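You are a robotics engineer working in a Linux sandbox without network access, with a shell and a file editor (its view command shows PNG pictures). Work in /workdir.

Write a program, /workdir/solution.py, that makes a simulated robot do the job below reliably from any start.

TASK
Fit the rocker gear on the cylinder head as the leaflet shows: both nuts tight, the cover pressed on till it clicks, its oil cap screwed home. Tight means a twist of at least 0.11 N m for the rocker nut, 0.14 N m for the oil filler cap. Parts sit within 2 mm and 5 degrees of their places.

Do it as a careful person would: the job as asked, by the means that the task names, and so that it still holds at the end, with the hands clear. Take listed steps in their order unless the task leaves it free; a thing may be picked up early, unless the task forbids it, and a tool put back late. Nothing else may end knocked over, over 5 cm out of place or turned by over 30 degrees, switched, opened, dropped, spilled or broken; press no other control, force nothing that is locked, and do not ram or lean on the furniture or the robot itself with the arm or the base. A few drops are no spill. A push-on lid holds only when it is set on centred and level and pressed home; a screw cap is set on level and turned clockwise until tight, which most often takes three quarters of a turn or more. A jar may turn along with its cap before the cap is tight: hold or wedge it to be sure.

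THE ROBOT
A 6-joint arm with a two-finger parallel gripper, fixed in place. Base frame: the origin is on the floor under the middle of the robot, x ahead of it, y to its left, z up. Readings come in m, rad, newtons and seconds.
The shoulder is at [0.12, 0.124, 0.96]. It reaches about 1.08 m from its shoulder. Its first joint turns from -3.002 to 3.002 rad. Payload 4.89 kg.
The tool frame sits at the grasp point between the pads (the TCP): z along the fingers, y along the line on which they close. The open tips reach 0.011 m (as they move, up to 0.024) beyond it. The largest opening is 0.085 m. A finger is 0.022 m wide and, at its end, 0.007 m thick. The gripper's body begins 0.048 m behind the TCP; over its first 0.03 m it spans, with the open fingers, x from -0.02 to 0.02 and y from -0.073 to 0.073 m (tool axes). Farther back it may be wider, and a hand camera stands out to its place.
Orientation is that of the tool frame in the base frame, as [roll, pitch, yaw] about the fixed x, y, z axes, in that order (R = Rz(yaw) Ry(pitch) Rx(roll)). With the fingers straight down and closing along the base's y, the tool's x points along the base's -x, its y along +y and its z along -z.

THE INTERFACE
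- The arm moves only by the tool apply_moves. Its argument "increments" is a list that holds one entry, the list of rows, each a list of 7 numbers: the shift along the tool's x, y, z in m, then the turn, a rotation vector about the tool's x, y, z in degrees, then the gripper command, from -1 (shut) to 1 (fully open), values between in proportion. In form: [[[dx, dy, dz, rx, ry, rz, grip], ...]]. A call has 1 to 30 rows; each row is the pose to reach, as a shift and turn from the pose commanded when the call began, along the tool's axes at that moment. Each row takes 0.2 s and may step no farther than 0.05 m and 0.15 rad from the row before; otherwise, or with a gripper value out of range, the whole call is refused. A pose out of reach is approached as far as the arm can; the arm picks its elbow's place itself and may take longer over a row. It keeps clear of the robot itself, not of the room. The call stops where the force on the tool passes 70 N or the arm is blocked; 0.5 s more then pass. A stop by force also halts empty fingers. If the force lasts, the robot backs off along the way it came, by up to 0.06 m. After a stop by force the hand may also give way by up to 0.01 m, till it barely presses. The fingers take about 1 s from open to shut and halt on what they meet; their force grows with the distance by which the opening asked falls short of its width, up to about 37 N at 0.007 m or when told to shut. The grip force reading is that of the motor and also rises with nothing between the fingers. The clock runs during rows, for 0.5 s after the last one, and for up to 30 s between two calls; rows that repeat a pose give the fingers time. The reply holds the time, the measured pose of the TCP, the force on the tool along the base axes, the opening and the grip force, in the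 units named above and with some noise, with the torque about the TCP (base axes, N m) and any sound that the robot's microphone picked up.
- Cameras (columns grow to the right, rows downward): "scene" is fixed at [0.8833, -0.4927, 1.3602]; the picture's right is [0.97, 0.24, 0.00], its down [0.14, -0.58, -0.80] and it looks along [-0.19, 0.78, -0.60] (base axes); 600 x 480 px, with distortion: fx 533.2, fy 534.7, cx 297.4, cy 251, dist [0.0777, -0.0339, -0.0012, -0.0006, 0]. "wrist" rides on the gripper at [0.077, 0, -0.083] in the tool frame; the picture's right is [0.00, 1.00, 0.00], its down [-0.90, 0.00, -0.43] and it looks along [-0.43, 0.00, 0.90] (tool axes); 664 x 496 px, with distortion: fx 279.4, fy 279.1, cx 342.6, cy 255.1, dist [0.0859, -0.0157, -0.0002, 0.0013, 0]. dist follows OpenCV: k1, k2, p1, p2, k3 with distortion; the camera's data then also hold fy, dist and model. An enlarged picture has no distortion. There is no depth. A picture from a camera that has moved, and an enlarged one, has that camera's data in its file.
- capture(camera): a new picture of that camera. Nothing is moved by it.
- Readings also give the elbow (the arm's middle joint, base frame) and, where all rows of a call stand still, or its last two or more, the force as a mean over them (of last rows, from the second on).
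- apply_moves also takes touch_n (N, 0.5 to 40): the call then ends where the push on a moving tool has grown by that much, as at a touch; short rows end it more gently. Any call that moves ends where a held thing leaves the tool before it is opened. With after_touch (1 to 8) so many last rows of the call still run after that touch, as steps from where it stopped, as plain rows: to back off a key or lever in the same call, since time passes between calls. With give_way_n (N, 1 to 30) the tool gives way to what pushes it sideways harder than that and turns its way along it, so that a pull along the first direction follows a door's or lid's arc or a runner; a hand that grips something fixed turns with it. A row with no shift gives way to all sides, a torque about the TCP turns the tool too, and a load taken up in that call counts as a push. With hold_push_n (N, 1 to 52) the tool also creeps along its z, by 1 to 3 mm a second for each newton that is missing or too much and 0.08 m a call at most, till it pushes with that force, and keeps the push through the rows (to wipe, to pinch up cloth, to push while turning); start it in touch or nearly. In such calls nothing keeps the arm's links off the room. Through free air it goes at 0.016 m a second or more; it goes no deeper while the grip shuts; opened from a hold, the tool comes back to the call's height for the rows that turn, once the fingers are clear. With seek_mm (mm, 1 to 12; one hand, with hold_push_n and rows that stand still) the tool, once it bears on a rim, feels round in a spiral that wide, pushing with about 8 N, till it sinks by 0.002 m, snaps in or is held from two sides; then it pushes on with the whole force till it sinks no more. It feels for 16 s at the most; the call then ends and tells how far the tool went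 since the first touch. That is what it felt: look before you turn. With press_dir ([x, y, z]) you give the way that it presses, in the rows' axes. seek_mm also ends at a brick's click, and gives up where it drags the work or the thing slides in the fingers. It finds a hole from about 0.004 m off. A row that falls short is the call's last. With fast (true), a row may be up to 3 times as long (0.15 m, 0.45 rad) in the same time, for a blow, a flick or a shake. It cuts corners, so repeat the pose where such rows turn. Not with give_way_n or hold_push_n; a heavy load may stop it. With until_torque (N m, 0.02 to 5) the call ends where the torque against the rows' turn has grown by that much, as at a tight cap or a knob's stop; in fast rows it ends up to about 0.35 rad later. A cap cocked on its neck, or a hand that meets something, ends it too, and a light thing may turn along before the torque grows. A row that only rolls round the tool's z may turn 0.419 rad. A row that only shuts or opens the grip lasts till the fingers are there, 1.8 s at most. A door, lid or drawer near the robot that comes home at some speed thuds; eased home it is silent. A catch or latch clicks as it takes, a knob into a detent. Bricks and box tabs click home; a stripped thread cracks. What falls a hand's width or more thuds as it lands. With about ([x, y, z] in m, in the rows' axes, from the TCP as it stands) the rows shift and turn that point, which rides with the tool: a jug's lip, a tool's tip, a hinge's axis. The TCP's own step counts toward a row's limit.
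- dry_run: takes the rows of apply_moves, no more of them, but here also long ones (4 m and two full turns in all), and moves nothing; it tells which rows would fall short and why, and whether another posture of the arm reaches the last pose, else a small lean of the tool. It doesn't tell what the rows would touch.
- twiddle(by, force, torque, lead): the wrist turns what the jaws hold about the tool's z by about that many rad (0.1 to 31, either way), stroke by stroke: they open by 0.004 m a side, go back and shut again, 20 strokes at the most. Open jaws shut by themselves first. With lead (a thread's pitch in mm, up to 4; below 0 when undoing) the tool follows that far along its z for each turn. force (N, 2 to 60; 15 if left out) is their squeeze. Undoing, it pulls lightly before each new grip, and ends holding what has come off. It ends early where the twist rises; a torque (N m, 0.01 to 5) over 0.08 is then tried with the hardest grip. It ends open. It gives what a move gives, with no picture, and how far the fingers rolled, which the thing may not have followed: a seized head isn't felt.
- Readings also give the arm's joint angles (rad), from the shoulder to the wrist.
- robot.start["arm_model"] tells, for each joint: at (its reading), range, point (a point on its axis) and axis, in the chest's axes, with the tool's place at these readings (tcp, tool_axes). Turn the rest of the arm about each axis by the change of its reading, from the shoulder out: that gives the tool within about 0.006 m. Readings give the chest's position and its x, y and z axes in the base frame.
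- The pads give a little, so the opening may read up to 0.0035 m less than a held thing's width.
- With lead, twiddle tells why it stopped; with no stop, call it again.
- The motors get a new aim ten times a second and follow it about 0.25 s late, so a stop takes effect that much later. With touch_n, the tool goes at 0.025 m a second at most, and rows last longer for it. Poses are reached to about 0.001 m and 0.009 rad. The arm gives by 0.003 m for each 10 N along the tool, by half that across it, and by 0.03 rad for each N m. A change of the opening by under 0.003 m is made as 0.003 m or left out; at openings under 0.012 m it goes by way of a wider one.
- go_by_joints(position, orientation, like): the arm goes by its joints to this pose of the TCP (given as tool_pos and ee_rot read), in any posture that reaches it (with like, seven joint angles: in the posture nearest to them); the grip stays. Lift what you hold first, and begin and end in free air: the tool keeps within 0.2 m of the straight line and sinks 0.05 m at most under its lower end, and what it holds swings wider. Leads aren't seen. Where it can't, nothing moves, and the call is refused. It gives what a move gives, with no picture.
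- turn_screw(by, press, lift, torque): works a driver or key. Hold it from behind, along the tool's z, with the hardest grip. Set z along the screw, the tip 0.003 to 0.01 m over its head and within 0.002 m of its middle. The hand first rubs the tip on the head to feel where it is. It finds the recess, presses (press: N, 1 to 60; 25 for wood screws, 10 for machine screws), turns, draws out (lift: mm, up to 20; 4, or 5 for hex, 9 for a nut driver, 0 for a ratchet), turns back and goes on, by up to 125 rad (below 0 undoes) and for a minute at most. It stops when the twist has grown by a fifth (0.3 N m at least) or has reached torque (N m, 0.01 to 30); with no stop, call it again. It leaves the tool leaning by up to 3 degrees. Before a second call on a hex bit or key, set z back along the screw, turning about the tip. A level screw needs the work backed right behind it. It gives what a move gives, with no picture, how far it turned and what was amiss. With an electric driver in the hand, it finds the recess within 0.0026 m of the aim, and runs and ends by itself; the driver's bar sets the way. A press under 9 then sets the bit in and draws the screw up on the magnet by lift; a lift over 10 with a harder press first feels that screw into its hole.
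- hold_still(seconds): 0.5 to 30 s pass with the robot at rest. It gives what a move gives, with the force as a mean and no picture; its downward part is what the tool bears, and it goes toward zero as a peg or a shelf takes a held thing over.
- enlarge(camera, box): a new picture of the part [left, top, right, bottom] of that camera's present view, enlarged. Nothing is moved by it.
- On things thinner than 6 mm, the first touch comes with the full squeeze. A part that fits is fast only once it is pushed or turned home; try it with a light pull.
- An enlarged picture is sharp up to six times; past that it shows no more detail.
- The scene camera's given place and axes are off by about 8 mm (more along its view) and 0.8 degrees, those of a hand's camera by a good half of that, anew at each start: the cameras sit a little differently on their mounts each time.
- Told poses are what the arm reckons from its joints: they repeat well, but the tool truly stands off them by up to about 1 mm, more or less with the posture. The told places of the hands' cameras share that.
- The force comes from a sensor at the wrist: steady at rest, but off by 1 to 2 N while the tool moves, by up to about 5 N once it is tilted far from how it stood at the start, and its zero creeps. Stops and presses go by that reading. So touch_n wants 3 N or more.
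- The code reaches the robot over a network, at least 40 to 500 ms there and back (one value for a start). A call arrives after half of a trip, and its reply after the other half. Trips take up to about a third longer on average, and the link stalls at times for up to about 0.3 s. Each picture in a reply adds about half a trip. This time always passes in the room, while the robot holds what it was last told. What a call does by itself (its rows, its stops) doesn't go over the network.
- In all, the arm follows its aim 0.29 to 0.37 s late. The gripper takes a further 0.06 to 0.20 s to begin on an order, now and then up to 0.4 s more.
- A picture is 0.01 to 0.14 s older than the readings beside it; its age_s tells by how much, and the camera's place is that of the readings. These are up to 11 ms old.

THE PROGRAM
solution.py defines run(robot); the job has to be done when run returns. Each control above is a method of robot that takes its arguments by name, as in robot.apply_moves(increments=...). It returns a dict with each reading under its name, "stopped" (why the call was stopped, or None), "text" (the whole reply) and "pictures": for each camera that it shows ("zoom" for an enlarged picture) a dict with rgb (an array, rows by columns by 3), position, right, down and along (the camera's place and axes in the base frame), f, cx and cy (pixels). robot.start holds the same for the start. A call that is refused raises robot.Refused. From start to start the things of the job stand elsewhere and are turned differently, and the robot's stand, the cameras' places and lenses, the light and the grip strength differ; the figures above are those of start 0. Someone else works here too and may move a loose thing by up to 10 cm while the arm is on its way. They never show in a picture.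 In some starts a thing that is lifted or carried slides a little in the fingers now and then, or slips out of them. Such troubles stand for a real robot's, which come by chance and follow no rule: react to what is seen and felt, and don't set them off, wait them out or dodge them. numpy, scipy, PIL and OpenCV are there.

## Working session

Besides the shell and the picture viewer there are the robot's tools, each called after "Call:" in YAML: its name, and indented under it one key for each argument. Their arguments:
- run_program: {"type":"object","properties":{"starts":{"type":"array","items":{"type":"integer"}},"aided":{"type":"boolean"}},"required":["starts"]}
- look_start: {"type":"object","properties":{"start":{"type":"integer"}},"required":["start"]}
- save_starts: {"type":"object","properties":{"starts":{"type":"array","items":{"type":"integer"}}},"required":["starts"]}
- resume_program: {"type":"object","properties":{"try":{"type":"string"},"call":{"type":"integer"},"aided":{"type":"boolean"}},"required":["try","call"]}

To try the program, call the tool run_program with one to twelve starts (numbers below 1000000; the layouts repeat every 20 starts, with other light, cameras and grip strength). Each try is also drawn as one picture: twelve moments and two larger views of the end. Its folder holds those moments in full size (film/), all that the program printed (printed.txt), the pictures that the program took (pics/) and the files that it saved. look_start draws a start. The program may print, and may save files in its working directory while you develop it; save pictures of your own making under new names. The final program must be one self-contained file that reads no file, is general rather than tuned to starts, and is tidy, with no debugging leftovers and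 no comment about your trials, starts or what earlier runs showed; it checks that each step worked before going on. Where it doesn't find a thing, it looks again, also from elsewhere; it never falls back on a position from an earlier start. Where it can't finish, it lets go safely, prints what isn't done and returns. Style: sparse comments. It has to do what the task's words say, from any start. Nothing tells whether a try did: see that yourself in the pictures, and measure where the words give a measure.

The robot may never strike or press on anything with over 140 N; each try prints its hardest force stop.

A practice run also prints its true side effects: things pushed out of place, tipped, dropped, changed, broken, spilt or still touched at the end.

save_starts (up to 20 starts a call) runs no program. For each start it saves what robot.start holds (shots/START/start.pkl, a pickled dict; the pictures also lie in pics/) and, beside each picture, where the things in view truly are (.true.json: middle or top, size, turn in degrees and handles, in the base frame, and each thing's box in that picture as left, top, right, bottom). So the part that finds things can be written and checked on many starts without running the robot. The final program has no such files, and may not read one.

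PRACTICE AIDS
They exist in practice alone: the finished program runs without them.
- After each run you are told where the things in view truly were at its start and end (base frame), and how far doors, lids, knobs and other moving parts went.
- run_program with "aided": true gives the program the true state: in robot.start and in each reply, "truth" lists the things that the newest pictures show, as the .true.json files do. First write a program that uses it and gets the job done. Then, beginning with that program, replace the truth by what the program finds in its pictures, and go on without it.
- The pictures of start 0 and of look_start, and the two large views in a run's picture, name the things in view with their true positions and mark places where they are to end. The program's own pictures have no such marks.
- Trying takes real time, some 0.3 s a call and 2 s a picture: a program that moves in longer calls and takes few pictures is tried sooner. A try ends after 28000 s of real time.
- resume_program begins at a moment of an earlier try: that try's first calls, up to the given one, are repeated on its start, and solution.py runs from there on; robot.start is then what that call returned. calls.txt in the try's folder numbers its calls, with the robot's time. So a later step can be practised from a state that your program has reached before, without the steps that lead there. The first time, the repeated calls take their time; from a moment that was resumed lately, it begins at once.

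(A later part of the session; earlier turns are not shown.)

```bash
cd /workdir && cat src/c_view.py src/d_arm.py
```

```text
# ---------------------------------------------------------------- pictures and edge fitting

def hidden(points, eye, things):
    hid = np.zeros(len(points), bool)
    for model, place in things:
        if hid.all():
            break
        back = inv(place)
        rest, origin = apply(back, points[~hid]), apply(back, eye)
        centre = rest.mean(0)
        ray = origin - centre
        nearest = centre + ray * np.clip((model.middle - centre) @ ray / (ray @ ray), 0, 1)
        if norm(nearest - model.middle) < model.radius + norm(rest - centre, axis=1).max():
            hid[~hid] = model.hides(rest, origin, model.halo)
    return hid


class View:
    """A picture with its camera; `mount` corrects the camera's told pose."""

    def __init__(self, picture, mount=None):
        self.rgb = picture["rgb"]
        self.size = np.array(self.rgb.shape[1::-1])
        axes = np.array([picture["right"], picture["down"], picture["along"]], float).T
        self.told = pose(picture["position"], Rotation.from_matrix(axes).as_matrix())
        self.f = np.array([picture["f"], picture.get("fy", picture["f"])])
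        self.c = np.array([picture["cx"], picture["cy"]])
        self.dist = np.array(picture.get("dist", np.zeros(5)), float)
        self.tool, self.hand = None, []
        self.slopes, self.maps = {}, {}
        self.correct(np.eye(4) if mount is None else mount)

    def correct(self, mount):
        self.T = self.told @ mount
        self.eye = self.T[:3, 3]

    def project(self, points, T=None):
        T = self.T if T is None else T
        q = (np.asarray(points) - T[:3, 3]) @ T[:3, :3]
        xy = q[..., :2] / np.maximum(q[..., 2:], 1e-3)
        if self.dist.any():
            k1, k2, p1, p2, _ = self.dist
            x, y = xy[..., 0], xy[..., 1]
            r2 = np.minimum(x * x + y * y, 3.0)
            k = 1 + k1 * r2 + k2 * r2 * r2
            xy = np.stack([x * k + 2 * p1 * x * y + p2 * (r2 + 2 * x * x),
                           y * k + p1 * (r2 + 2 * y * y) + 2 * p2 * x * y], -1)
        return xy * self.f + self.c

    def motion(self, points):
        """How each point's pixel moves as the point shifts along x, y and z."""
        return (self.project(points[:, None] + 1e-5 * np.eye(3)) - self.project(points)[:, None]).swapaxes(1, 2) / 1e-5

    def rays(self, pixels):
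        xy = (np.asarray(pixels, float).reshape(-1, 1, 2) - self.c) / self.f
        if self.dist.any():
            xy = cv2.undistortPoints(xy, np.eye(3), self.dist)
        return np.c_[xy[:, 0], np.ones(len(xy))] @ self.T[:3, :3].T

    def on_level(self, pixels, z):
        rays = self.rays(pixels)
        return self.eye + rays * ((z - self.eye[2]) / np.minimum(rays[:, 2], -1e-3))[:, None]

    def within(self, pixels, border=3):
        return ((pixels > border) & (pixels < self.size - 1 - border)).all(-1)

    def scale(self, point):
        return self.f[0] / max((point - self.eye) @ self.T[:3, 2], 0.05)

    def slope(self, blur):
        """Colour gradients of the picture's logarithm, scaled so that a step gives its height."""
        if blur not in self.slopes:
            image = np.log(cv2.GaussianBlur(self.rgb.astype(np.float32), (0, 0), blur) + 25)
            gain = 2.5 * np.hypot(blur, 0.9) / 8
            self.slopes[blur] = [cv2.Sobel(image, cv2.CV_32F, k, 1 - k) * np.float32(gain) for k in (1, 0)]
        return self.slopes[blur]

    def edge_strength(self, pixels, normals, blur):
        """How strong an edge runs square to the normals at the pixels (points by steps by 2)."""
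        gx, gy = (cv2.remap(g, pixels.astype(np.float32), None, cv2.INTER_LINEAR) for g in self.slope(blur))
        nx, ny = normals[:, 0, None, None], normals[:, 1, None, None]
        across = norm(gx * nx + gy * ny, axis=-1)
        along = norm(gy * nx - gx * ny, axis=-1)
        return across, across * np.clip(1.15 - 1.6 * along / (across + 1e-6), 0, 1)

    def outline(self, model, T, others=(), step=None):
        """The model's visible edge points with their pixels and their normals in the picture."""
        points, ways = model.edge_points(apply(inv(T), self.eye), step)
        world = apply(T, points)
        pixels = self.project(world)
        keep = self.within(pixels)
        keep[keep] = ~hidden(world[keep], self.eye, list(others) + self.hand)
        ahead = self.project(world + 1e-4 * ways @ T[:3, :3].T) - pixels
        length = norm(ahead, axis=1)
        keep &= length > 0.3e-4 * self.scale(apply(T, model.middle))
        return points[keep], pixels[keep], ahead[keep][:, ::-1] * (1, -1) / length[keep, None]

    def match(self, model, T, reach, others=()):
        """For each edge point, the nearest good edge in the picture within reach (m)."""
        scale = self.scale(apply(T, model.middle))
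        reach = max(reach * scale, 2.5)
        blur = 0.8 if reach < 9 else 1.5 if reach < 22 else 2.5
        points, pixels, normals = self.outline(model, T, others, max(model.step, 2.5 / scale))
        if not len(points):
            return points, normals, np.zeros(0), np.zeros(0)
        steps = np.linspace(-reach, reach, 2 * int(min(reach * 1.5, 24)) + 1)
        raw, good = self.edge_strength(pixels[:, None] + steps[:, None] * normals[:, None], normals, blur)
        peak = (raw[:, 1:-1] >= raw[:, :-2]) & (raw[:, 1:-1] > raw[:, 2:])
        good = good[:, 1:-1]
        merit = peak * good / (good + 0.15) * np.exp(-1.2 * (steps[1:-1] / reach) ** 2)
        k, rows = merit.argmax(1), np.arange(len(points))
        before, at, after = raw[rows, k], raw[rows, k + 1], raw[rows, k + 2]
        fine = np.clip(0.5 * (before - after) / np.minimum(before - 2 * at + after, -1e-9), -0.5, 0.5)
        offset = steps[k + 1] + fine * (steps[1] - steps[0])
        weight = np.clip((good[rows, k] - 0.03) / 0.09, 0, 1) * peak[rows, k]
        return points, normals / scale, weight, offset / scale

    def edge_maps(self, shrink):
        """For eight directions, where edges run that way, in the picture made smaller by shrink."""
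        if shrink not in self.maps:
            size = np.round(self.size / shrink).astype(int)
            image = cv2.resize(self.rgb.astype(np.float32), tuple(size), interpolation=cv2.INTER_AREA)
            image = np.log(cv2.GaussianBlur(image, (0, 0), 0.6) + 25)
            gx, gy = (cv2.Scharr(image, cv2.CV_32F, k, 1 - k) / 14 for k in (1, 0))
            a, b = (gx * gx - gy * gy).sum(2), (2 * gx * gy).sum(2)
            height, way = np.sqrt(np.hypot(a, b)), np.arctan2(b, a)
            height = np.maximum(height - 0.5 * cv2.blur(height, (5, 5)) - 0.015, 0)
            height = height / (height + 0.06)
            maps = np.zeros((8, size[1] + 2, size[0] + 2), np.float32)
            for k in range(8):
                m = height * np.maximum(np.cos(way - k * np.pi / 4), 0).astype(np.float32) ** 2
                m = cv2.GaussianBlur(cv2.dilate(m, np.ones((3, 3))), (0, 0), 0.9)
                maps[k, 1:-1, 1:-1] = m - 0.6 * cv2.blur(m, (17, 17))
            self.maps[shrink] = maps, size / self.size
        return self.maps[shrink]

    def slide(self, model, T, shifts, grain, others):
        """The summed edge evidence for the model at each shift, and the number of points summed."""
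        points, pixels, normals = self.outline(model, T, others, max(model.length.sum() / 260, grain))
        if not len(points):
            return np.zeros(len(shifts)), 0
        world = apply(T, points)
        maps, zoom = self.edge_maps(max(1.0, round(grain * self.scale(world.mean(0)) / 0.75) / 2))
        moves = (self.motion(world) * zoom[:, None]).astype(np.float32) @ shifts.T.astype(np.float32)
        u, v = (moves + ((pixels + 0.5) * zoom + 1).astype(np.float32)[..., None]).astype(int).swapaxes(0, 1)
        way = np.rint(np.arctan2(normals[:, 1], normals[:, 0]) * 8 / np.pi).astype(int) % 8
        return maps[way[:, None], v.clip(0, maps.shape[1] - 1), u.clip(0, maps.shape[2] - 1)].sum(0), len(pixels)


Fit = namedtuple("Fit", "T quality points")


def spread(shift, tilt, axes=np.eye(3)):
    """A pose's weight as a guess, from its errors along (mm) and about (degrees) the axes."""
    W = np.zeros((6, 6))
    W[:3, :3] = axes @ np.diag((np.ones(3) * shift * MM) ** -2.0) @ axes.T
    W[3:, 3:] = axes @ np.diag(rad(np.ones(3) * tilt) ** -2.0) @ axes.T
    return W


FREE = spread(20, 30)


def edge_equations(view, model, T, reach, others):
    points, normals, weight, offset = view.match(model, T, reach, others)
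    world = apply(T, points)
    pull = (view.motion(world) * normals[..., None]).sum(1)
    near = max(0.25 * MM, 1.0 / view.scale(apply(T, model.middle)))
    good = (weight * np.exp(-0.5 * (offset / near) ** 2)).sum()
    return world, pull, offset, weight * min(1, 300 / max(len(points), 1)), good


def solve(J, offset, weight, reach, W, away):
    x = np.zeros(J.shape[1])
    for _ in range(4):
        w = weight / (1 + ((J @ x - offset) / (0.4 * reach)) ** 2) ** 2 / (0.2 * MM + 0.3 * reach) ** 2
        x = np.linalg.solve(J.T @ (J * w[:, None]) + W, J.T @ (w * offset) + W @ away)
    return x


def fit(model, T, views, W=FREE, others=(), reaches=(2, 1.4, 1, 0.7, 0.5, 0.4), guess=None):
    """Moves the model till its edges lie on those in the pictures; guess pulls with weight W."""
    guess = T if guess is None else guess
    for reach in np.array(reaches) * MM:
        world, pull, offset, weight, good = zip(*[edge_equations(v, model, T, reach, others) for v in views])
        world, pull, offset, weight = map(np.concatenate, (world, pull, offset, weight))
        J = np.c_[pull, np.cross(world - T[:3, 3], pull)]
        T = nudged(T, solve(J, offset, weight, reach, W, gap(T, guess)))
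    return Fit(T, sum(good) / max(len(world), 25), len(world))


def fit_mount(things, views, mount, reaches, free=None):
    """Fits the camera's true place on its mount to known things; with the weight `free`, the
    first thing's pose too."""
    things = list(things)
    start = things[0][1]
    W = np.zeros((12, 12))
    W[:6, :6], W[6:, 6:] = spread(0.01, 0.001) if free is None else free, spread(10, 1)
    for reach in np.array(reaches) * MM:
        rows, quality = [], []
        for view in views:
            view.correct(mount)
            for k, (model, T) in enumerate(things):
                world, pull, offset, weight, good = edge_equations(view, model, T, reach, things[:k] + things[k + 1:])
                axes = view.told[:3, :3]
                rows.append(np.c_[pull * (k == 0), np.cross(world - T[:3, 3], pull) * (k == 0),
                                  -pull @ axes, -np.cross(world - view.eye, pull) @ axes, offset, weight])
                if k == 0:
                    quality.append(good / max(len(world), 25))
        rows = np.vstack(rows)
        x = solve(rows[:, :12], rows[:, 12], rows[:, 13], reach, W,
                  np.r_[gap(things[0][1], start), gap(mount, np.eye(4))])
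        things[0], mount = (things[0][0], nudged(things[0][1], x[:6])), nudged(mount, x[6:])
    for view in views:
        view.correct(mount)
    return mount, things[0][1], quality


def grid(x, y, z, step, axes=np.eye(3)):
    """Shifts of up to x, y, z mm along the axes."""
    spans = [np.arange(-int(r / s), int(r / s) + 1) * s for r, s in zip((x, y, z), np.ones(3) * step)]
    return np.stack(np.meshgrid(*spans), -1).reshape(-1, 3) * MM @ axes.T


def search(model, poses, views, shifts, grain, others=(), keep=4):
    """The best of the poses, each at the shift where the pictures bear it out most."""
    found = []
    for T in poses:
        sums, counts = zip(*[view.slide(model, T, shifts, grain * MM, others) for view in views])
        score = sum(sums) / (sum(counts) + 12 * len(views))
        found.append((score.max(), moved(T, shifts[score.argmax()])))
    return sorted(found, key=lambda f: -f[0])[:keep]


# ---------------------------------------------------------------- the arm

class Trouble(Exception):
    pass


class Stuck(Exception):
    """A trouble that another try won't mend."""


CAMERA = pose((0.077, 0, -0.083), turn((0, -np.arcsin(0.43), 0)) @ turn((0, 0, np.pi / 2)))
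WIDEST = 0.085
ROLL_LIMIT = 2.9
Posture = namedtuple("Posture", "stretch roll level joints")


class Arm:
    def __init__(self, robot):
        self.robot = robot
        model = robot.start["arm_model"]
        point, axis = np.array(model["point"]) + robot.start["chest position"], np.array(model["axis"])
        self.base = point[0]
        self.upper, self.fore = (norm(np.cross(point[b] - point[a], axis[1])) for a, b in ((1, 3), (3, 4)))
        self.side = (point[5] - point[0]) @ axis[1]
        self.wrist = abs((point[6] - point[5]) @ axis[5])
        self.hand = (np.add(model["tcp"], robot.start["chest position"]) - point[5]) @ axis[6]
        self.grip, self.holding, self.heard = 1.0, False, ""
        self.lens, self.mount = View(robot.start["pictures"]["wrist"]), np.eye(4)
        self.read(robot.start)
        self.aim = self.tool
        self.bias = self.lens.told[:3, 3] - (self.tool @ CAMERA)[:3, 3]

    def read(self, reply):
        self.reply = reply
        self.tool = pose(reply["tool_pos"], Rotation.from_euler("xyz", reply["ee_rot"]).as_matrix())
        self.force, self.opening = np.array(reply["force"]), reply["opening"]
        self.heard += reply["text"].partition("heard:")[2]
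        return reply

    def posture(self, T):
        """For tool poses: the share of the arm's length that they need, the last joint's angle, the
        tool's x where that angle is zero, and the places of the wrist's joints."""
        z = T[..., :3, 2]
        knuckle = T[..., :3, 3] - self.hand * z
        d = knuckle - self.base
        reach = np.maximum(np.hypot(d[..., 0], d[..., 1]), self.side)
        heading = np.arctan2(d[..., 1], d[..., 0]) - np.arcsin(self.side / reach)
        hinge = np.stack([-np.sin(heading), np.cos(heading), 0 * heading], -1)
        level = np.cross(hinge, z)
        level = level / np.maximum(norm(level, axis=-1, keepdims=True), 1e-9)
        wrist = knuckle + self.wrist * level
        stretch = norm(wrist - self.side * hinge - self.base, axis=-1) / (self.upper + self.fore)
        roll = np.arctan2(-(T[..., :3, 1] * level).sum(-1), (T[..., :3, 0] * level).sum(-1))
        return Posture(stretch, roll, level, np.stack([knuckle, wrist, wrist - self.side * hinge], -2))

    def strain(self, T):
        """What a tool pose costs; infinite where the arm can't take it."""
        stretch, roll, _, _ = self.posture(T)
        lean = np.arccos(np.clip(-T[..., 2, 2], -1, 1))
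        cost = (0.6 * lean ** 2 + 0.03 * roll ** 2 + np.maximum(np.abs(roll) - 2.6, 0)
                + 25 * np.maximum(stretch - 0.965, 0))
        return np.where((stretch < 0.992) & (stretch > 0.25) & (np.abs(roll) < ROLL_LIMIT) & (lean < rad(56)), cost, np.inf)

    def rolled(self, place, z, roll):
        level = self.posture(pose(place, np.c_[z, z, z])).level
        x = turn(z * roll) @ level
        return pose(place, np.c_[x, np.cross(z, x), z])

    def within_reach(self, T):
        """T, drawn towards the robot as far as the arm needs."""
        inward = unit((self.base - T[:3, 3]) * (1, 1, 0))
        for _ in range(200):
            if self.posture(T).stretch < 0.994:
                break
            T = moved(T, inward * 0.003)
        return T

    def line(self, A, B, step=0.04):
        """Poses from A to B, turning the way that the last joint allows."""
        roll_a, roll_b = self.posture(A).roll, self.posture(B).roll
        lean = turn_of(swing(A[:3, 2], B[:3, 2]))
        count = int(np.ceil(max(norm(B[:3, 3] - A[:3, 3]) / step, (abs(roll_b - roll_a) + norm(lean)) / 0.13, 1)))
        while True:
            poses = [self.rolled(A[:3, 3] + s * (B[:3, 3] - A[:3, 3]), turn(s * lean) @ A[:3, 2],
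                                 roll_a + s * (roll_b - roll_a)) for s in np.arange(1, count + 1) / count]
            if max(norm(gap(a, b)[3:]) for a, b in zip([A] + poses, poses)) < 0.145:
                return poses
            count += 1 + count // 8

    def follow(self, poses, **options):
        """Sends the poses as rows. Returns whether a touch or a twist that was asked for ended it."""
        for k in range(0, len(poses), 30):
            steps = [inv(self.aim) @ T for T in poses[k:k + 30]]
            rows = [[float(v) for v in (*S[:3, 3], *np.degrees(turn_of(S[:3, :3])), self.grip)] for S in steps]
            reply = self.read(self.robot.apply_moves(increments=[rows], **options))
            self.aim = poses[k:k + 30][-1]
            off = gap(self.aim, self.tool)
            if reply["stopped"] or "out of reach" in reply["text"]:
                self.aim = self.tool
            elif norm(self.force) < 4:
                self.aim = nudged(self.aim, 0.3 * off)
            why = reply["stopped"] or ""
            if self.holding and ("left" in why or "slip" in why or self.opening < (self.grip + 1) * WIDEST / 2 + 0.0007):
                self.holding = False
                raise Trouble("the part left the fingers")
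            if "as was asked" in why:
                return True
            if why or "out of reach" in reply["text"]:
                raise Trouble("the arm was stopped: " + (why or "out of reach"))
        return False

    def go(self, *targets, step=0.04, rest=1, **options):
        poses = [self.aim]
        for T in targets:
            poses += [self.within_reach(P) for P in self.line(poses[-1], T, step)]
        return self.follow(poses[1:] + poses[-1:] * rest, **options)

    def shift(self, by, **options):
        return self.go(moved(self.aim, by), **options)

    def close_in(self, T, point, way, strides=(4, 2.7, 1.3, 0), **options):
        """Comes to T along way in short strides, correcting a point of the tool after each."""
        for stride in strides:
            target = moved(T, way * stride * MM)
            if self.go(target, step=0.005, rest=2, **options):
                return True
            self.aim = moved(self.aim, 0.4 * (apply(self.tool, point) - apply(self.aim, point)))
        return False

    def jaws(self, opening):
        self.grip = float(np.clip(2 * opening / WIDEST - 1, -1, 1))
        self.follow([self.aim] * 3)

    def call(self, name, **arguments):
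        reply = self.read(getattr(self.robot, name)(**arguments))
        self.aim = self.tool
        return reply

    def picture(self, points=None):
        """A picture from the hand's camera, enlarged to show the points if they are given."""
        size, reply = self.lens.size, None
        if points is not None:
            pixels = self.lens.project(points, self.tool @ CAMERA @ self.mount)
            low, high = np.clip(pixels.min(0), 0, size), np.clip(pixels.max(0), 0, size)
            half = size / 2 * max(((high - low) / size).max() * 1.06, 1 / 6)
            if half[0] < 0.42 * size[0]:
                middle = np.clip((low + high) / 2, half, size - half)
                reply = self.robot.enlarge(camera="wrist", box=[int(v) for v in (*(middle - half), *(middle + half))])
        reply = reply or self.robot.capture(camera="wrist")
        if "tool_pos" in reply:
            self.read(reply)
        view = View(reply["pictures"].get("zoom") or reply["pictures"]["wrist"])
        self.bias = 0.85 * self.bias + 0.15 * (view.told[:3, 3] - (self.tool @ CAMERA)[:3, 3])
        view.told = moved(view.told, -self.bias)
        view.tool = view.told @ inv(CAMERA)
        view.hand = [(hand_model(round(self.opening / MM)), view.tool)]
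        view.correct(self.mount)
        return view

    def scene(self):
        return View(self.robot.capture(camera="scene")["pictures"]["scene"])
```

```bash
cd /workdir && cat src/e_bench.py src/f_look.py
```

```text
# ---------------------------------------------------------------- the bench and the ways about it

class Thing:
    def __init__(self, kind, T):
        self.kind, self.model, self.T = kind, kind.model, T
        self.fitted = self.lost = False

    @property
    def middle(self):
        return apply(self.T, self.model.middle)


Plan = namedtuple("Plan", "grasp pick goal spare")


def clearance(points, solids, slack=0.0, far=0.03):
    centre = points.mean(0)
    radius = norm(points - centre, axis=1).max()
    least = far
    for model, T in solids:
        if norm(apply(T, model.middle) - centre) < radius + model.radius + far:
            least = min(least, (model.distance(apply(inv(T), points), far + np.max(slack)) - slack).min())
    return least


def way_up(tool):
    """The steepest way out of a grasp that keeps the pads in their planes."""
    return unit(UP - tool[:3, 1] * tool[2, 1])


def lowest(model, T):
    return apply(T, model.corners)[:, 2].min()


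def stood(model, R, place):
    """The model turned by R, its middle over place and its lowest point on it."""
    T = pose(place - R @ model.middle, R)
    return moved(T, UP * (place[2] - lowest(model, T)))


def spun(T, count):
    return [T @ flat(0, 0, 0, 2 * np.pi * k / count) for k in range(count)]


class Bench:
    def __init__(self, robot):
        self.arm = Arm(robot)
        self.board = self.head = None
        self.things = []
        self.held = self.in_hand = None

    def solids(self, *without):
        fixed = [(ROOM, self.board), (BOARD, self.board), (HEAD, self.head)]
        parts = [(t.model, t.T) for t in self.things if not t.lost and t is not self.held and t not in without]
        return [(model, T) for model, T in fixed + parts if T is not None]

    def room(self, tool, opening, solids):
        """The hand's and the wrist's clearance; more is asked of them the farther from the fingertips."""
        skin = hand_skin(round(opening / MM))
        slack = 0.06 * np.maximum(-skin[:, 2] - 0.01, 0)
        return min(clearance(apply(tool, skin), solids, slack),
                   clearance(self.arm.posture(tool).joints, solids[:1], 0.07))

    def room_to_grip(self, tool, width, spare, solids):
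        rise = way_up(tool)
        least = self.room(tool, width, solids)
        for height in (0, 0.008, 0.02, 0.04):
            if least > 0:
                least = min(least, self.room(moved(tool, rise * height), width + 2 * spare, solids) + height / 10)
        return least

    def travel(self, goal):
        """Goes to a pose in free air, over whatever stands between."""
        arm, solids = self.arm, self.solids()
        start = arm.aim
        load = apply(self.in_hand, self.held.model.corners) if self.held else np.zeros((1, 3))

        def clear(T):
            return self.room(T, arm.opening, solids) > 0.012 and clearance(apply(T, load), solids) > 0.012

        level = max(start[2, 3], goal[2, 3])
        if norm(goal[:2, 3] - start[:2, 3]) > 0.17:
            level = max(level, self.board[2, 3] + 0.1 + max(0.025, start[2, 3] - apply(start, load)[:, 2].min()))
        for level in level + np.arange(0, 0.3, 0.015):
            a, b = (moved(T, UP * (level - T[2, 3])) for T in (start, goal))
            if all(clear(arm.within_reach(T)) for T in arm.line(a, b, 0.012)):
                break
        arm.go(a, b, goal)

    def plan(self, thing, goals, lift, square=False):
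        """The best grasp that suits the part both where it lies and at one of the goals."""
        arm, kind = self.arm, thing.kind
        solids = self.solids(thing)

        def strain(tools, rise):
            raised = tools.copy()
            raised[..., 2, 3] += rise
            return np.maximum(arm.strain(tools), arm.strain(raised))

        picks = thing.T @ kind.tools
        first = kind.costs + strain(picks, 0.04)
        if square:
            first[[not g.square for g in kind.grasps]] = np.inf
        usable = np.flatnonzero(np.isfinite(first))
        costs = first[usable, None] + strain(np.array(goals)[None] @ kind.tools[usable, None], lift)
        at_pick, at_goal, best, least = {}, {}, None, np.inf
        for index in np.argsort(costs, axis=None):
            row, column = divmod(index, len(goals))
            if costs[row, column] >= least or len(at_pick) + len(at_goal) > (60 if best else 1200):
                break
            grasp, pick = kind.grasps[usable[row]], picks[usable[row]]
            if row not in at_pick:
                at_pick[row] = max((min(self.room_to_grip(pick, grasp.width, spare, solids), 0.7 * spare), spare)
                                   for spare in (0.008, 0.004))
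            room, spare = at_pick[row]
            if room < 0.0008:
                continue
            put = goals[column] @ grasp.tool
            key = tuple(np.round(put[:3].ravel(), 3))
            if key not in at_goal:
                at_goal[key] = self.room_to_grip(put, grasp.width, 0.004, solids)
            room = min(room, at_goal[key])
            cost = costs[row, column] + 600 * max(0.0025 - room, 0)
            if room >= 0.0008 and cost < least:
                best, least = Plan(grasp, pick, goals[column], spare), cost
        return best

    def free_spots(self, thing):
        """Places on the board with room all round, the handiest first."""
        spots = apply(self.board, grid(300, 120, 0, 20))
        solids = self.solids(thing)[2:]
        stands = np.vstack([apply(self.board, s.low) for s in BOARD.solids[2:]]
                           + [apply(T, model.corners) for model, T in solids])
        room = norm(spots[:, None, :2] - stands[:, :2], axis=2).min(1) - thing.model.radius
        cost = (15 * np.maximum(0.1 - room, 0) + norm(spots - thing.middle, axis=1)
                + 4 * np.maximum(np.abs(norm((spots - self.arm.base)[:, :2], axis=1) - 0.66) - 0.1, 0))
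        chosen = []
        for k in np.argsort(cost):
            if room[k] > 0.015 and all(norm(spots[k] - spot) > 0.08 for spot in chosen):
                chosen.append(spots[k])
        return chosen[:4]


# ---------------------------------------------------------------- looking

PATCH = Model(Solid(oblong(360, 380, 90), 0, 1, "t"))
DECK = np.r_[HEAD.solids[1].high * (1.2, 1.2, 1), [(0, 0, 0.125)]]


def surround(model, T, margin):
    return (apply(T, model.corners)[:, None] + grid(1, 1, 1, 1) / MM * margin).reshape(-1, 3)


def best_fit(model, found, views, W=FREE, others=()):
    return max((fit(model, T, views, W, others, (3, 2, 1.4, 1, 0.7, 0.5, 0.4)) for _, T in found),
               key=lambda f: f.quality)


class Lookout(Bench):
    def viewpoint(self, model, T, distance, earlier, others, slope=0.45):
        """A tool pose from which the model is well seen, and from another side than before."""
        arm, solids = self.arm, self.solids()
        middle = apply(T, model.middle)
        outward = unit((middle - arm.base) * (1, 1, 0))
        roll_now = arm.posture(arm.aim).roll
        options = []
        for lean in rad((0, 20, 35)):
            for roll in rad(np.arange(-150, 151, 30)):
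                R = arm.rolled(middle, outward * np.sin(lean) - UP * np.cos(lean), roll)[:3, :3]
                for slant in rad((10, 25, 38)):
                    ray = R @ (-np.sin(slant), 0, np.cos(slant))
                    apart = min([angle(ray, middle - view.eye) for view in earlier], default=1.0)
                    for farther in (0, 0.04, 0.09):
                        tool = pose(middle - (distance + farther) * ray - R @ CAMERA[:3, 3], R)
                        cost = (arm.strain(tool) + 0.15 * abs(roll - roll_now) + 4 * max(0.75 - apart, 0)
                                + 10 * farther + abs(angle(ray, -UP) - slope))
                        options.append((float(cost), tool))
        best, least = None, np.inf
        for cost, tool in sorted(options, key=lambda o: o[0]):
            if cost >= least:
                break
            if self.room(tool, arm.opening, solids) > 0.02:
                eye = (tool @ CAMERA)[:3, 3]
                points = apply(T, model.edge_points(apply(inv(T), eye), model.length.sum() / 120)[0])
                cost += 4 * hidden(points, eye, others + [(hand_model(round(arm.opening / MM)), tool)]).mean()
                if cost < least:
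                    best, least = tool, cost
        if best is None:
            raise Trouble("there is nowhere to look from")
        return best

    def look(self, thing, earlier=(), T=None, margin=0.008):
        T = thing.T if T is None else T
        self.travel(self.viewpoint(thing.model, T, 0.22, earlier, self.solids(thing)))
        return self.arm.picture(surround(thing.model, T, margin))

    def overview(self, place, earlier=()):
        x, y, _ = apply(inv(self.board), place)
        T = self.board @ flat(np.clip(x, -0.36, 0.36), np.clip(y, -0.12, 0.08), 0)
        self.travel(self.viewpoint(PATCH, T, 0.4, earlier, [], 0))
        return self.arm.picture(apply(T, PATCH.corners))

    def calibrate(self):
        """Finds the head, and the hand camera's true place, from views all round the head."""
        arm, views, seen = self.arm, [], []
        outward = unit((self.head[:3, 3] - arm.base) * (1, 1, 0))
        for roll, lean, heading in ((0, 0, 0), (-75, 25, -90), (-150, 25, 0), (-75, 25, 90),
                                    (0, 20, 0), (75, 25, -90), (150, 0, 0), (75, 25, 90)):
            along = turn(UP * rad(heading)) @ outward * np.sin(rad(lean)) - UP * np.cos(rad(lean))
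            middle = apply(self.head, np.array([0, 0, 0.07]))
            R = arm.rolled(middle, along, rad(roll))[:3, :3]
            ray = R @ CAMERA[:3, 2]
            tool = arm.within_reach(pose(middle - (0.22 if views else 0.27) * ray - R @ CAMERA[:3, 3], R))
            if self.room(tool, arm.opening, self.solids()) < 0.015:
                continue
            self.travel(tool)
            view = arm.picture(apply(self.head, DECK) if views else surround(HEAD, self.head, 0.03))
            turns = (0,) if views else (-3, 0, 3, 177, 180, 183)
            found = search(HEAD, [self.head @ flat(0, 0, 0, rad(a)) for a in turns], [view],
                           grid(18, 18, 24, (1.5, 1.5, 6)), 2.0)
            found = best_fit(HEAD, found, [view], spread(20, (1, 1, 5)))
            if found.quality > 0.4:
                self.head = found.T
                views.append(view)
                seen.append(apply(inv(view.told) @ found.T, HEAD.corners[::20]))
        if len(views) < 4:
            return False

        def misfit(x):
            mount, head = nudged(np.eye(4), x[:6]), nudged(self.head, x[6:])
            return np.r_[np.ravel([apply(v.told @ mount, s) - apply(head, HEAD.corners[::20])
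                                   for v, s in zip(views, seen)]), 0.5 * x[:6]]

        x = least_squares(misfit, np.zeros(12), loss="soft_l1", f_scale=0.001).x
        arm.mount, self.head, quality = fit_mount([(HEAD, nudged(self.head, x[6:]))], views, nudged(np.eye(4), x[:6]),
                                                  (2, 1.4, 1, 0.7, 0.5, 0.4, 0.4, 0.3), spread(20, (0.2, 0.2, 5)))
        return np.median(quality) > 0.5

    def restings(self, kind, place, rests):
        """The poses in which a part may lie about there, on the board, the table or over the edge."""
        x, y, _ = apply(inv(self.board), place)
        beyond = np.abs((x, y)) - BOARD.solids[0].most[:2]
        reach = kind.model.radius + 0.012
        levels = [(np.eye(3), z) for z, possible in ((0, beyond.max() < 0.012), (-BOARD_THICKNESS * MM, beyond.max() > -0.008))
                  if possible]
        for k in (0, 1):
            if abs(beyond[k]) < reach and beyond[1 - k] < reach:
                outward = self.board[:3, k] * np.sign((x, y)[k])
                steepest = min(np.arcsin(min(BOARD_THICKNESS * MM / (0.8 * kind.model.radius), 1)), rad(40))
                levels += [(turn(np.cross(UP, outward) * a), -BOARD_THICKNESS * MM)
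                           for a in np.linspace(0, steepest, int(steepest / rad(11)) + 2)[1:]]
        poses = []
        for rest in rests:
            turns = kind.turns if abs(rest[2, 2]) > 0.99 else 1
            yaws = np.arange(0, 360 / turns, 7.5 if kind.model.radius > 0.05 else 12) if turns else [0]
            poses += [stood(kind.model, tip @ turn((0, 0, rad(yaw))) @ rest, np.r_[place[:2], self.board[2, 3] + z])
                      for tip, z in levels for yaw in yaws]
        return poses

    def locate(self, thing):
        """Measures a part's pose from two sides. Returns whether it is about where it was."""
        model, others = thing.model, self.solids(thing)[1:]
        views = [self.look(thing, margin=0.016)]
        poses = [thing.T] + self.restings(thing.kind, thing.middle, thing.kind.rests)
        found = best_fit(model, search(model, poses, views, grid(12, 12, 0, 1), 1.0, others, 5), views,
                         spread((5, 5, 2), 10), others)
        if found.quality < 0.3:
            return False
        views.append(self.look(thing, views, found.T))
        sight = unit(apply(found.T, model.middle) - views[0].eye)
        found = search(model, [found.T], views[1:], np.arange(-14, 14.1, 0.5)[:, None] * sight * MM, 0.7, others)
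        found = best_fit(model, found, views, spread(5, 10), others)
        normals = model.solids[0].normals @ found.T[:3, :3].T
        below = normals[normals[:, 2].argmin()]
        if angle(below, -UP) < rad(6):
            level = pose(R=swing(below, -UP) @ found.T[:3, :3])
            level = moved(level, apply(found.T, model.middle) - apply(level, model.middle))
            level = fit(model, level, views, spread(2, (0.03, 0.03, 3)), others, (1, 0.7, 0.5, 0.4))
            found = level if level.quality > found.quality - 0.05 else found
        if found.quality > 0.45:
            thing.T = found.T
        return found.quality > 0.45
```

```bash
cd /workdir && cat src/g_find.py
```

```text
# ---------------------------------------------------------------- finding

CELL = 0.002


def tints(rgb, blur=0.8):
    """Redness, yellowness and brightness, as logarithms."""
    r, g, b = np.moveaxis(np.log(cv2.GaussianBlur(rgb.astype(np.float32), (0, 0), blur) + 8), -1, 0)
    return np.stack([r - g, g - b, (r + g) / 2], -1)


def top_view(view, image, frame, half, step):
    """The image as it lies on a level plane, where that shows, and the plane's points."""
    x, y = np.meshgrid(*(np.arange(-h, h + step / 2, step) for h in half))
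    points = apply(frame, np.stack([x, y, 0 * x], -1))
    pixels = view.project(points)
    shown = view.within(pixels) & ((points - view.eye) @ view.T[:3, 2] > 0.05)
    return cv2.remap(image, pixels.astype(np.float32), None, cv2.INTER_LINEAR), shown, points


def find_board(view, base):
    """The board's pose, from the oblong of its size that holds the most wood, and how well it fits."""
    tint = tints(view.rgb)
    red, yellow, light = np.moveaxis(tint - np.median(tint, (0, 1)), -1, 0)
    wood = ((yellow > 0.11) & (yellow < 0.45) & (np.abs(red - 0.5 * yellow) < 0.1) & (light > -0.6)).astype(np.uint8)
    pixel = np.unravel_index(cv2.distanceTransform(cv2.medianBlur(wood, 15), cv2.DIST_L2, 3).argmax(), wood.shape)[::-1]
    size, found = BOARD.solids[0].most[:2] * 2 / 0.008, []
    for z in np.arange(0.5, min(1.0, view.eye[2] - 0.15), 0.02):
        centre = view.on_level([pixel], z)[0]
        votes, shown, _ = top_view(view, 2 * wood.astype(np.float32) - 1, flat(*centre), (0.8, 0.8), 0.008)
        best = -np.inf, None
        for yaw in range(0, 180, 3):
            turned = cv2.warpAffine(votes * shown, cv2.getRotationMatrix2D((100, 100), yaw, 1), votes.shape)
            inner, middle, outer = (cv2.boxFilter(turned, -1, tuple(int(s) // 2 * 2 + 1 for s in size + grow),
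                                                  normalize=False, borderType=0) for grow in (-8, 0, 8))
            score = 2 * middle - outer - 0.8 * inner
            row, column = np.unravel_index(score.argmax(), score.shape)
            if score.max() > best[0]:
                best = score.max(), flat(*centre, rad(yaw)) @ flat((column - 100) * 0.008, (row - 100) * 0.008, 0)
        found.append(best)
    poses = [T for _, T in sorted(found, key=lambda f: -f[0])[:4]]
    poses = [max(spun(T, 2), key=lambda P: P[:3, 1] @ (P[:3, 3] - base)) for T in poses]
    return max((fit(BOARD, T, [view], spread(20, (1, 1, 3)), reaches=(12, 9, 6, 4, 3, 3)) for T in poses),
               key=lambda f: f.quality, default=Fit(None, 0, 0))


def ramp(x, low, high):
    return np.clip((x - low) / (high - low), 0, 1)


def likeness(tint, colour, beyond):
    """How much each cell looks like a part of that colour, from its tint beside the wood's and from
    how far beyond the board's edge it lies."""
    red, yellow, _ = np.moveaxis(tint, -1, 0)
    if colour == "red":
        return ramp(red - yellow, 0.3, 0.7)
    if colour == "yellow":
        return ramp(yellow - red, 0.15, 0.4)
    if colour == "brown":
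        return ramp(red, 0.08, 0.2) * ramp(yellow, 0.05, 0.2)
    if colour == "no wood":
        return ramp(-yellow, 0.08, 0.2) * (beyond < -0.02)
    weight = (beyond > 0.006).astype(np.float32)
    for _ in range(2):
        table = cv2.blur(tint * weight[..., None], (35, 35)) / (cv2.blur(weight, (35, 35))[..., None] + 1e-6)
        weight *= np.exp(-(norm(tint - table, axis=-1) / 0.2) ** 2)
    contrast = np.fmin(np.where(beyond < 0.005, norm(tint * (3, 3, 0.6), axis=-1), 1),
                       np.where(beyond > -0.005, norm((tint - table) * (3, 3, 1.1), axis=-1), 1))
    return ramp(contrast, 0.2, 0.7) * ramp(yellow, 0.2, 0.05) * ramp(red - yellow, 0.45, 0.3)


def peaks(like, points, model):
    size = min(model.radius, 1.5 * np.ptp(model.corners, axis=0).min())
    like, places = cv2.GaussianBlur(like, (0, 0), 0.45 * size / CELL), []
    while len(places) < 5 and like.max() > 0.12:
        places.append(points[np.unravel_index(like.argmax(), like.shape)])
        like[norm(points - places[-1], axis=-1) < 0.9 * model.radius + 0.006] = 0
    return places


def filled(like, points, eye, model, T):
    """How much more of the colour lies within the model's outline than round it."""
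    near = norm(points - apply(T, model.middle), axis=-1) < 2 * model.radius
    inside = np.zeros(like.shape, np.uint8)
    inside[near] = hidden(points[near] + 0.06 * (points[near] - eye), eye, [(model, T)])
    ring = cv2.dilate(inside, np.ones((11, 11))) - cv2.dilate(inside, np.ones((3, 3)))
    return (like * inside).sum() / (inside.sum() + 1) - (like * ring).sum() / (ring.sum() + 1)


class Finder(Lookout):
    def colour_map(self, view, colour, known):
        """Where on the bench a view shows the colour with no known thing to explain it."""
        tint, shown, points = top_view(view, tints(view.rgb), self.board @ mm(0, -18, 7), (0.48, 0.18), CELL)
        below = view.eye + (points - view.eye) * (view.eye[2] - self.board[2, 3]) / (view.eye[2] - points[0, 0, 2])
        beyond = (np.abs(apply(inv(self.board), below)) - BOARD.solids[0].most)[..., :2].max(-1)
        beyond[~shown] = np.nan
        wood = np.median(tint[beyond < -0.02], 0) if (beyond < -0.02).any() else 0
        like = (likeness(tint - wood, colour, beyond) * shown).astype(np.float32)
        explained = np.zeros(like.shape, np.uint8)
        explained[like > 0] = hidden(points[like > 0], view.eye, known + view.hand)
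        return like * (1 - cv2.dilate(explained, np.ones((5, 5)))), points

    def recognise(self, thing, views):
        """Poses in which the views may show the thing, the likeliest first."""
        kind, model, known, found = thing.kind, thing.model, self.solids(thing)[1:], []
        reach, grain = model.radius / MM * 0.4 + 5, np.clip(model.radius / MM / 25, 1.0, 2.5)
        for view in views:
            like, points = self.colour_map(view, kind.colour, known)
            for place in peaks(like, points, model):
                poses = search(model, self.restings(kind, place, kind.rests), [view], grid(reach, reach, 0, grain), grain, known, 12)
                poses = [(score, T) for score, T in poses if clearance(apply(T, model.skin()), known) > -0.004]
                if poses:
                    seen = best_fit(model, poses[:2], [view], spread((5, 5, 1), 5), known)
                    found.append((seen.quality + filled(like, points, view.eye, model, seen.T), seen.T))
        return sorted((f for f in found if f[0] > 0.5), key=lambda f: -f[0])

    def find_bench(self):
        arm = self.arm
        start = moved(arm.aim, UP * 0.08)
        for swing_by in (0.4, -0.4, 0.8, -0.8, 0):
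            for camera in (arm.scene, arm.picture):
                found = find_board(camera(), arm.base)
                if found.quality > 0.5:
                    self.board = flat(*found.T[:3, 3], yaw_of(found.T))
                    return
            arm.go(moved(arm.aim, UP * (start[2, 3] - arm.aim[2, 3])), pose(arm.base, turn(UP * swing_by)) @ pose(-arm.base) @ start)
        raise Stuck("the work board isn't to be seen")

    def fit_board(self, views, reach, rise):
        found = search(BOARD, [self.board @ flat(0, 0, 0, rad(a)) for a in (-2, -1, 0, 1, 2)], views,
                       grid(reach, reach, rise, (3, 3, 7)), 4, self.solids()[2:], 3)
        self.board = max((fit(BOARD, T, views, spread((10, 10, rise / 5 + 0.1), (0.02, 0.02, 2)), self.solids()[2:],
                              (6, 4, 3, 2, 2)) for _, T in found), key=lambda f: f.quality).T

    def find_head(self, views):
        found = []
        for view in views:
            for place in peaks(*self.colour_map(view, "no wood", []), HEAD)[:2]:
                poses = spun(flat(*place[:2], self.board[2, 3]), 48)
                poses = [T for _, T in search(HEAD, poses, [view], grid(80, 80, 0, 4), 4, keep=3)]
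                found += search(HEAD, [T @ flat(0, 0, 0, rad(a)) for T in poses for a in (-3, 0, 3)], views,
                                grid(16, 16, 16, (2, 2, 8)), 3, keep=1)
        score, head = max(found, key=lambda f: f[0], default=(0, None))
        self.head = head if score > 0.2 else None

    def tiles(self):
        return [apply(self.board, (x, -0.02, 0)) for x in (-0.28, 0, 0.28)]

    def survey(self):
        self.find_bench()
        views = []
        for _ in range(3):
            views = [self.overview(place, views[k:k + 1]) for k, place in enumerate(self.tiles())]
            self.fit_board(views, 54, 49)
            self.find_head(views)
            if self.head is not None and self.calibrate():
                break
        else:
            raise Stuck("the cylinder head can't be made out")
        for view in views:
            view.correct(self.arm.mount)
        self.board[2, 3] = self.head[2, 3]
        self.fit_board(views, 27, 0)
        self.things = [Thing(kind, self.board @ T) for kind, T in ON_STANDS]
        for kind in LOOSE:
            thing = Thing(kind, self.board)
            found = self.recognise(thing, views)
            thing.T, thing.lost = (found[0][1], False) if found else (thing.T, True)
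            self.things.append(thing)

    def seek(self, thing):
        """Looks for a thing that isn't where it was: first about there, then all over the bench."""
        near, tried, seen = thing.middle, [], {}
        places = [near] + sorted(self.tiles(), key=lambda place: norm(place - near))
        for k in 2 * list(range(len(places))):
            thing.lost = True
            seen[k] = [self.overview(places[k], seen.get(k, ()))]
            for _, T in self.recognise(thing, seen[k])[:3]:
                if sum(norm(T[:3, 3] - place) < 0.015 for place in tried) < 2:
                    tried.append(T[:3, 3])
                    thing.T, thing.lost = T, False
                    if self.locate(thing):
                        return True
        thing.T, thing.lost = pose(near), True
        return False

    def shows(self, view, thing):
        found = fit(thing.model, thing.T, [view], spread(1.5, 3), self.solids(thing)[1:], (2.5, 1.4, 1, 0.7))
        return found.points < 12 or found.quality > 0.3

    def find(self, thing):
        """Measures a thing's pose, and makes sure of what lies round it."""
        if not thing.lost:
            view = self.overview(thing.middle)
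            gone = [other for other in self.things if not other.fitted and not other.lost
                    and norm(other.middle - thing.middle) < 0.2 and not self.shows(view, other)]
            for other in gone:
                if other is not thing:
                    self.seek(other)
        if (thing.lost or not self.locate(thing)) and not self.seek(thing):
            raise Stuck("the %s isn't to be found" % thing.kind.name)
```

```bash
cd /workdir && cat src/h_job.py
```

```text
# ---------------------------------------------------------------- handling

def nearest_seat(kind, seat, T):
    """The seat, turned about its axis as near to T as the part's shape allows."""
    yaw = yaw_of(inv(seat) @ T)
    if kind.turns and not kind.pitch:
        yaw -= wrap(yaw, 2 * np.pi / kind.turns)
    return seat @ flat(0, 0, 0, yaw)


def pivoted(T, point, by):
    return pose(point, turn(by)) @ pose(-point) @ T


class Handler(Finder):
    def pick(self, thing, plan):
        arm, width, name = self.arm, plan.grasp.width, thing.kind.name
        rise = way_up(plan.pick)
        self.travel(arm.within_reach(moved(plan.pick, rise * 0.04)))
        arm.jaws(width + 2 * plan.spare)
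        if not self.shows(arm.picture(surround(thing.model, thing.T, 0.008)), thing):
            raise Trouble("the %s has moved" % name)
        if arm.close_in(plan.pick, np.zeros(3), rise, (3, 0), touch_n=5) and norm(gap(arm.tool, plan.pick)[:3]) > 0.002:
            raise Trouble("the fingers met something on the way to the " + name)
        arm.jaws(width - 0.008)
        if not max(width - 0.0045, 0.0007) < arm.opening < width + 0.003:
            arm.jaws(width + 2 * plan.spare)
            raise Trouble("the fingers missed the " + name)
        self.held, self.width, arm.holding = thing, width, True
        off = (inv(arm.tool) @ plan.pick)[:3, 3]
        self.in_hand = moved(inv(plan.grasp.tool), off * (1, 0, 1))
        arm.go(arm.within_reach(moved(arm.aim, UP * 0.04)), step=0.01)

    def let_go(self):
        arm = self.arm
        self.held.T = arm.tool @ self.in_hand
        self.held, arm.holding = None, False
        arm.jaws(max(self.width + 0.008, 0.013))
        arm.go(arm.within_reach(moved(arm.aim, way_up(arm.aim) * 0.045)), step=0.01)

    def sight(self, target=None):
        """Measures how the part sits in the fingers and, with the target in the picture, the head."""
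        arm, model = self.arm, self.held.model
        points = surround(model, arm.tool @ self.in_hand, 0.008)
        view = arm.picture(points if target is None else np.r_[points, surround(model, target, 0.006)])
        T, axes = view.tool @ self.in_hand, view.tool[:3, :3]
        found = fit(model, T, [view], spread((0.6, 0.3, 0.3), (0.5, 0.5, 1), axes), reaches=(1.4, 1, 0.7, 0.5, 0.4))
        pads = apply(view.tool, (0, 0, tip_of(self.width) - 0.004))
        slid = search(model, [pivoted(T, pads, axes[:, 1] * rad(a)) for a in range(-24, 25, 4)], [view],
                      grid(8, 0, 12, 0.7, axes), 0.7)
        slid = best_fit(model, slid, [view], spread((3, 0.3, 3), (0.5, 6, 1), axes))
        if slid.quality > found.quality + 0.08:
            found = slid
        self.in_hand = inv(view.tool) @ found.T
        if target is not None:
            self.head = fit(HEAD, self.head, [view], spread((0.4, 0.4, 0.15), 0.05),
                            self.solids()[3:] + [(model, found.T)], (1, 0.7, 0.5, 0.4)).T

    def set_down(self, goal):
        arm = self.arm
        self.travel(arm.within_reach(moved(goal @ inv(self.in_hand), UP * 0.03)))
        self.sight()
        tool = goal @ inv(self.in_hand)
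        if not arm.go(moved(tool, UP * 0.005), step=0.005, touch_n=4):
            arm.go(moved(tool, -UP * 0.004), step=0.001, touch_n=3)
        self.let_go()

    def put_aside(self):
        """Sets the held part down on a free place, the way up that it is."""
        arm, thing = self.arm, self.held
        thing.T = arm.tool @ self.in_hand
        goals = [stood(thing.model, turn(UP * yaw) @ thing.T[:3, :3], spot)
                 for spot in self.free_spots(thing) for yaw in rad(np.arange(0, 360, 30))]
        self.set_down(min(goals, key=lambda T: arm.strain(T @ inv(self.in_hand))))

    def rearrange(self, thing):
        """Moves a part that can't go straight to its seat to a free place, upright if that can be."""
        kind = thing.kind
        for rest in kind.rests:
            for spot in self.free_spots(thing):
                turned = [turn(UP * yaw) @ rest @ T[:3, :3] for yaw in rad(np.arange(0, 360, 30))
                          for T in spun(np.eye(4), 1 if rest[2, 2] > 0.99 else kind.turns or 12)]
                plan = self.plan(thing, [stood(kind.model, R, spot) for R in turned], 0.03)
                if plan:
                    self.pick(thing, plan)
                    return self.set_down(plan.goal)
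        raise Trouble("there is no way to grip the " + kind.name)

    def fetch(self, thing, step):
        """Brings a part to over its seat."""
        arm, kind = self.arm, thing.kind
        for _ in range(5):
            self.find(thing)
            goals = spun(moved(self.head @ step.seat, UP * step.release), 24 if kind.pitch else kind.turns or 24)
            plan = self.plan(thing, goals, step.entry + 0.02, kind.pitch > 0)
            if plan:
                break
            self.rearrange(thing)
        else:
            raise Trouble("the %s can't be stood upright" % kind.name)
        self.pick(thing, plan)
        goal = plan.goal
        if kind.pitch:
            goal = min(goals, key=lambda T: abs(arm.posture(T @ plan.grasp.tool).roll + 2.3))
        rise = max(self.head[2, 3] + 0.14 - goal[2, 3], step.entry + 0.02)
        self.travel(moved(goal, UP * rise) @ inv(self.in_hand))
        self.sight()


# ---------------------------------------------------------------- the job

class Job(Handler):
    def seat_for(self, step, height):
        return moved(nearest_seat(step.kind, self.head @ step.seat, self.arm.tool @ self.in_hand), UP * height)

    def tool_for(self, step, height):
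        return self.seat_for(step, height) @ inv(self.in_hand)

    def height(self, step):
        return (self.arm.tool @ self.in_hand)[2, 3] - (self.head @ step.seat)[2, 3]

    def lower(self, step, height, force, pace=0.002):
        return self.arm.go(moved(self.arm.aim, UP * (height - self.height(step))), step=pace, touch_n=force)

    def insert(self, step):
        """Enters the held part; where it meets the rim of its hole, tries a little to the side."""
        arm = self.arm
        for aside in ((0, 0), (0, 0), (0.9, 0), (-0.9, 0), (0, 0.9), (0, -0.9), (1.8, 0), (-1.8, 0)):
            arm.go(moved(arm.aim, UP * max(step.entry + 0.006 - self.height(step), 0)),
                   self.tool_for(step, step.entry + 0.008), step=0.005, touch_n=6)
            self.sight(self.seat_for(step, step.entry))
            free = arm.force
            arm.close_in(self.tool_for(step, step.entry + 0.001) @ mm(*aside, 0), self.in_hand[:3, 3], UP, touch_n=4)
            self.lower(step, step.entry - 0.005, 4, 0.001)
            if self.catch_thread(step, free) if step.kind.pitch else self.height(step) < step.entry - 0.003:
                return free
        raise Trouble("the %s doesn't go in" % step.kind.name)

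    def slide_home(self, step, free):
        arm = self.arm
        for _ in range(4):
            self.lower(step, step.release - 0.003, 8)
            if self.height(step) < step.release + 0.002:
                break
            arm.shift((arm.force - free).clip(-6, 6) * (1, 1, 0) * 0.15 * MM + UP * 0.001)

    def catch_thread(self, step, free):
        """Gives the part its first half turn. Returns whether it then holds against a light pull."""
        arm = self.arm
        start, axis = arm.aim, (arm.tool @ self.in_hand)[:3, 3]
        arm.follow([moved(pivoted(start, axis, -UP * a), -UP * (1 + step.kind.pitch * a / (2 * np.pi)) * MM)
                    for a in np.arange(0, 3.2, 0.14)])
        rest = moved(arm.tool, -UP * 0.0002)
        arm.go(moved(rest, UP * 0.002), step=0.001, rest=3)
        if arm.force[2] - free[2] < -2:
            arm.go(rest)
            return True
        arm.go(moved(start, UP * 0.008) @ inv(start) @ arm.aim, moved(start, UP * 0.008))
        return False

    def tighten(self, step):
        """Screws the part down, with the hand square on its axis. Returns whether it came tight."""
        arm, kind = self.arm, step.kind
        arm.holding = False
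        arm.jaws(self.width + 0.008)
        part = arm.tool @ self.in_hand
        tool = flat(*(self.head @ step.seat)[:2, 3], part[2, 3], yaw_of(part))
        tool = min((tool @ g.tool for g in kind.grasps if g.square and not g.cost), key=lambda T: norm(gap(arm.tool, T)[3:]))
        arm.go(tool, touch_n=5)
        self.in_hand = inv(tool) @ part
        left = (step.entry / MM / kind.pitch + 0.5) * 2 * np.pi
        for by in np.diff(np.linspace(0, left, int(left / 28) + 2)):
            reply = arm.call("twiddle", by=float(by), force=20, torque=kind.torque, lead=kind.pitch)
            if "rose to the torque" in reply["text"]:
                return True
        return False

    def press(self, free):
        """Pushes the held part down till it clicks."""
        arm = self.arm
        for _ in range(16):
            clicked = "snap" in arm.heard or "click" in arm.heard
            if arm.force[2] - free[2] > (30 if clicked else 52):
                break
            arm.shift(-UP * 0.002)
        arm.go(moved(arm.tool, UP * 0.0003))
        if "snap" not in arm.heard and "click" not in arm.heard:
            raise Trouble("the %s doesn't click" % self.held.kind.name)

    def hang_gasket(self, step):
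        """Lowers the gasket over the rim, its far side first, till the inner finger meets the rim."""
        arm = self.arm
        arm.go(self.tool_for(step, 0.06), step=0.01, touch_n=6)
        self.sight(self.seat_for(step, step.entry))
        tool = self.tool_for(step, step.entry + 0.0005)
        far = unit(((tool @ self.in_hand)[:3, 3] - tool[:3, 3]) * (1, 1, 0))
        tool = pivoted(tool, apply(tool, (0, 0, tip_of(self.width))), np.cross(UP, far) * rad(5))
        if arm.go(moved(tool, UP * 0.014), step=0.01, touch_n=6):
            raise Trouble("the gasket met something")
        arm.close_in(moved(tool, UP * 0.008), self.in_hand[:3, 3], UP, touch_n=4)
        arm.go(moved(tool, -UP * 0.002), step=0.001, touch_n=3)

    def place(self, step):
        """Fits the held part and lets go. Returns False if it was felt not to be home."""
        done, self.arm.heard = True, ""
        if step.kind is CORK_GASKET:
            self.hang_gasket(step)
        else:
            free = self.insert(step)
            if step.kind.pitch:
                done = self.tighten(step)
            elif step.kind is ROCKER_COVER:
                self.press(free)
            else:
                self.slide_home(step, free)
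        self.let_go()
        return done

    def seated(self, thing, step):
        """Whether the part is seen in its place. Its pose is left as it was seen."""
        kind, others = thing.kind, self.solids(thing)[2:]
        seat = thing.T = nearest_seat(kind, self.head @ step.seat, thing.T)
        poses = spun(seat, 72)[:12] if kind is ROCKER_NUT else [seat]
        views = [self.arm.picture(surround(thing.model, seat, 0.012))]
        for _ in range(3):
            found = search(thing.model, poses, views, grid(0, 0, 10, 0.7) + UP * 0.008, 0.8, others, 2)
            found = best_fit(thing.model, found, views, spread((0.7, 0.7, 4), 3), others)
            off = gap(nearest_seat(kind, seat, found.T), found.T)
            if found.quality > 0.45 and norm(off[:3]) < 0.0015 and norm(off[3:]) < rad(4):
                thing.T = found.T
                return True
            if len(views) < 3:
                views.append(self.look(thing, views, margin=0.012))
        thing.T = found.T
        return False

    def recover(self):
        arm = self.arm
        if self.held and not arm.holding:
            self.held.T, self.held.lost = arm.tool @ self.in_hand, True
            self.held = None
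            arm.jaws(self.width + 0.008)
        arm.go(arm.within_reach(moved(arm.tool, way_up(arm.tool) * 0.06)), step=0.01)
        if self.held:
            self.put_aside()

    def do(self, step):
        thing = min((t for t in self.things if t.kind is step.kind and not t.fitted),
                    key=lambda t: t.lost + norm(t.middle - self.head[:3, 3]))
        shaken = False
        for _ in range(8):
            try:
                if shaken:
                    self.recover()
                shaken = False
                self.fetch(thing, step)
                if self.place(step) & self.seated(thing, step):
                    thing.fitted = True
                    return
            except Trouble as trouble:
                print("%s; trying again" % trouble)
                shaken = True
        raise Stuck("the %s doesn't stay in its place" % step.kind.name)

    def retire(self):
        arm = self.arm
        if self.held:
            self.recover()
        if self.head is not None:
            arm.go(arm.within_reach(moved(arm.aim, UP * max(self.head[2, 3] + 0.3 - arm.aim[2, 3], 0))))


def run(robot):
    job, todo = Job(robot), list(STEPS)
    try:
        job.survey()
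        while todo:
            job.do(todo[0])
            todo.pop(0)
    except (Trouble, Stuck, robot.Refused) as trouble:
        print("Stopped: %s. Not fitted: %s." % (trouble, ", ".join(step.kind.name for step in todo)))
    try:
        job.retire()
    except (Trouble, robot.Refused) as trouble:
        print("The hand couldn't be cleared: %s." % trouble)
```

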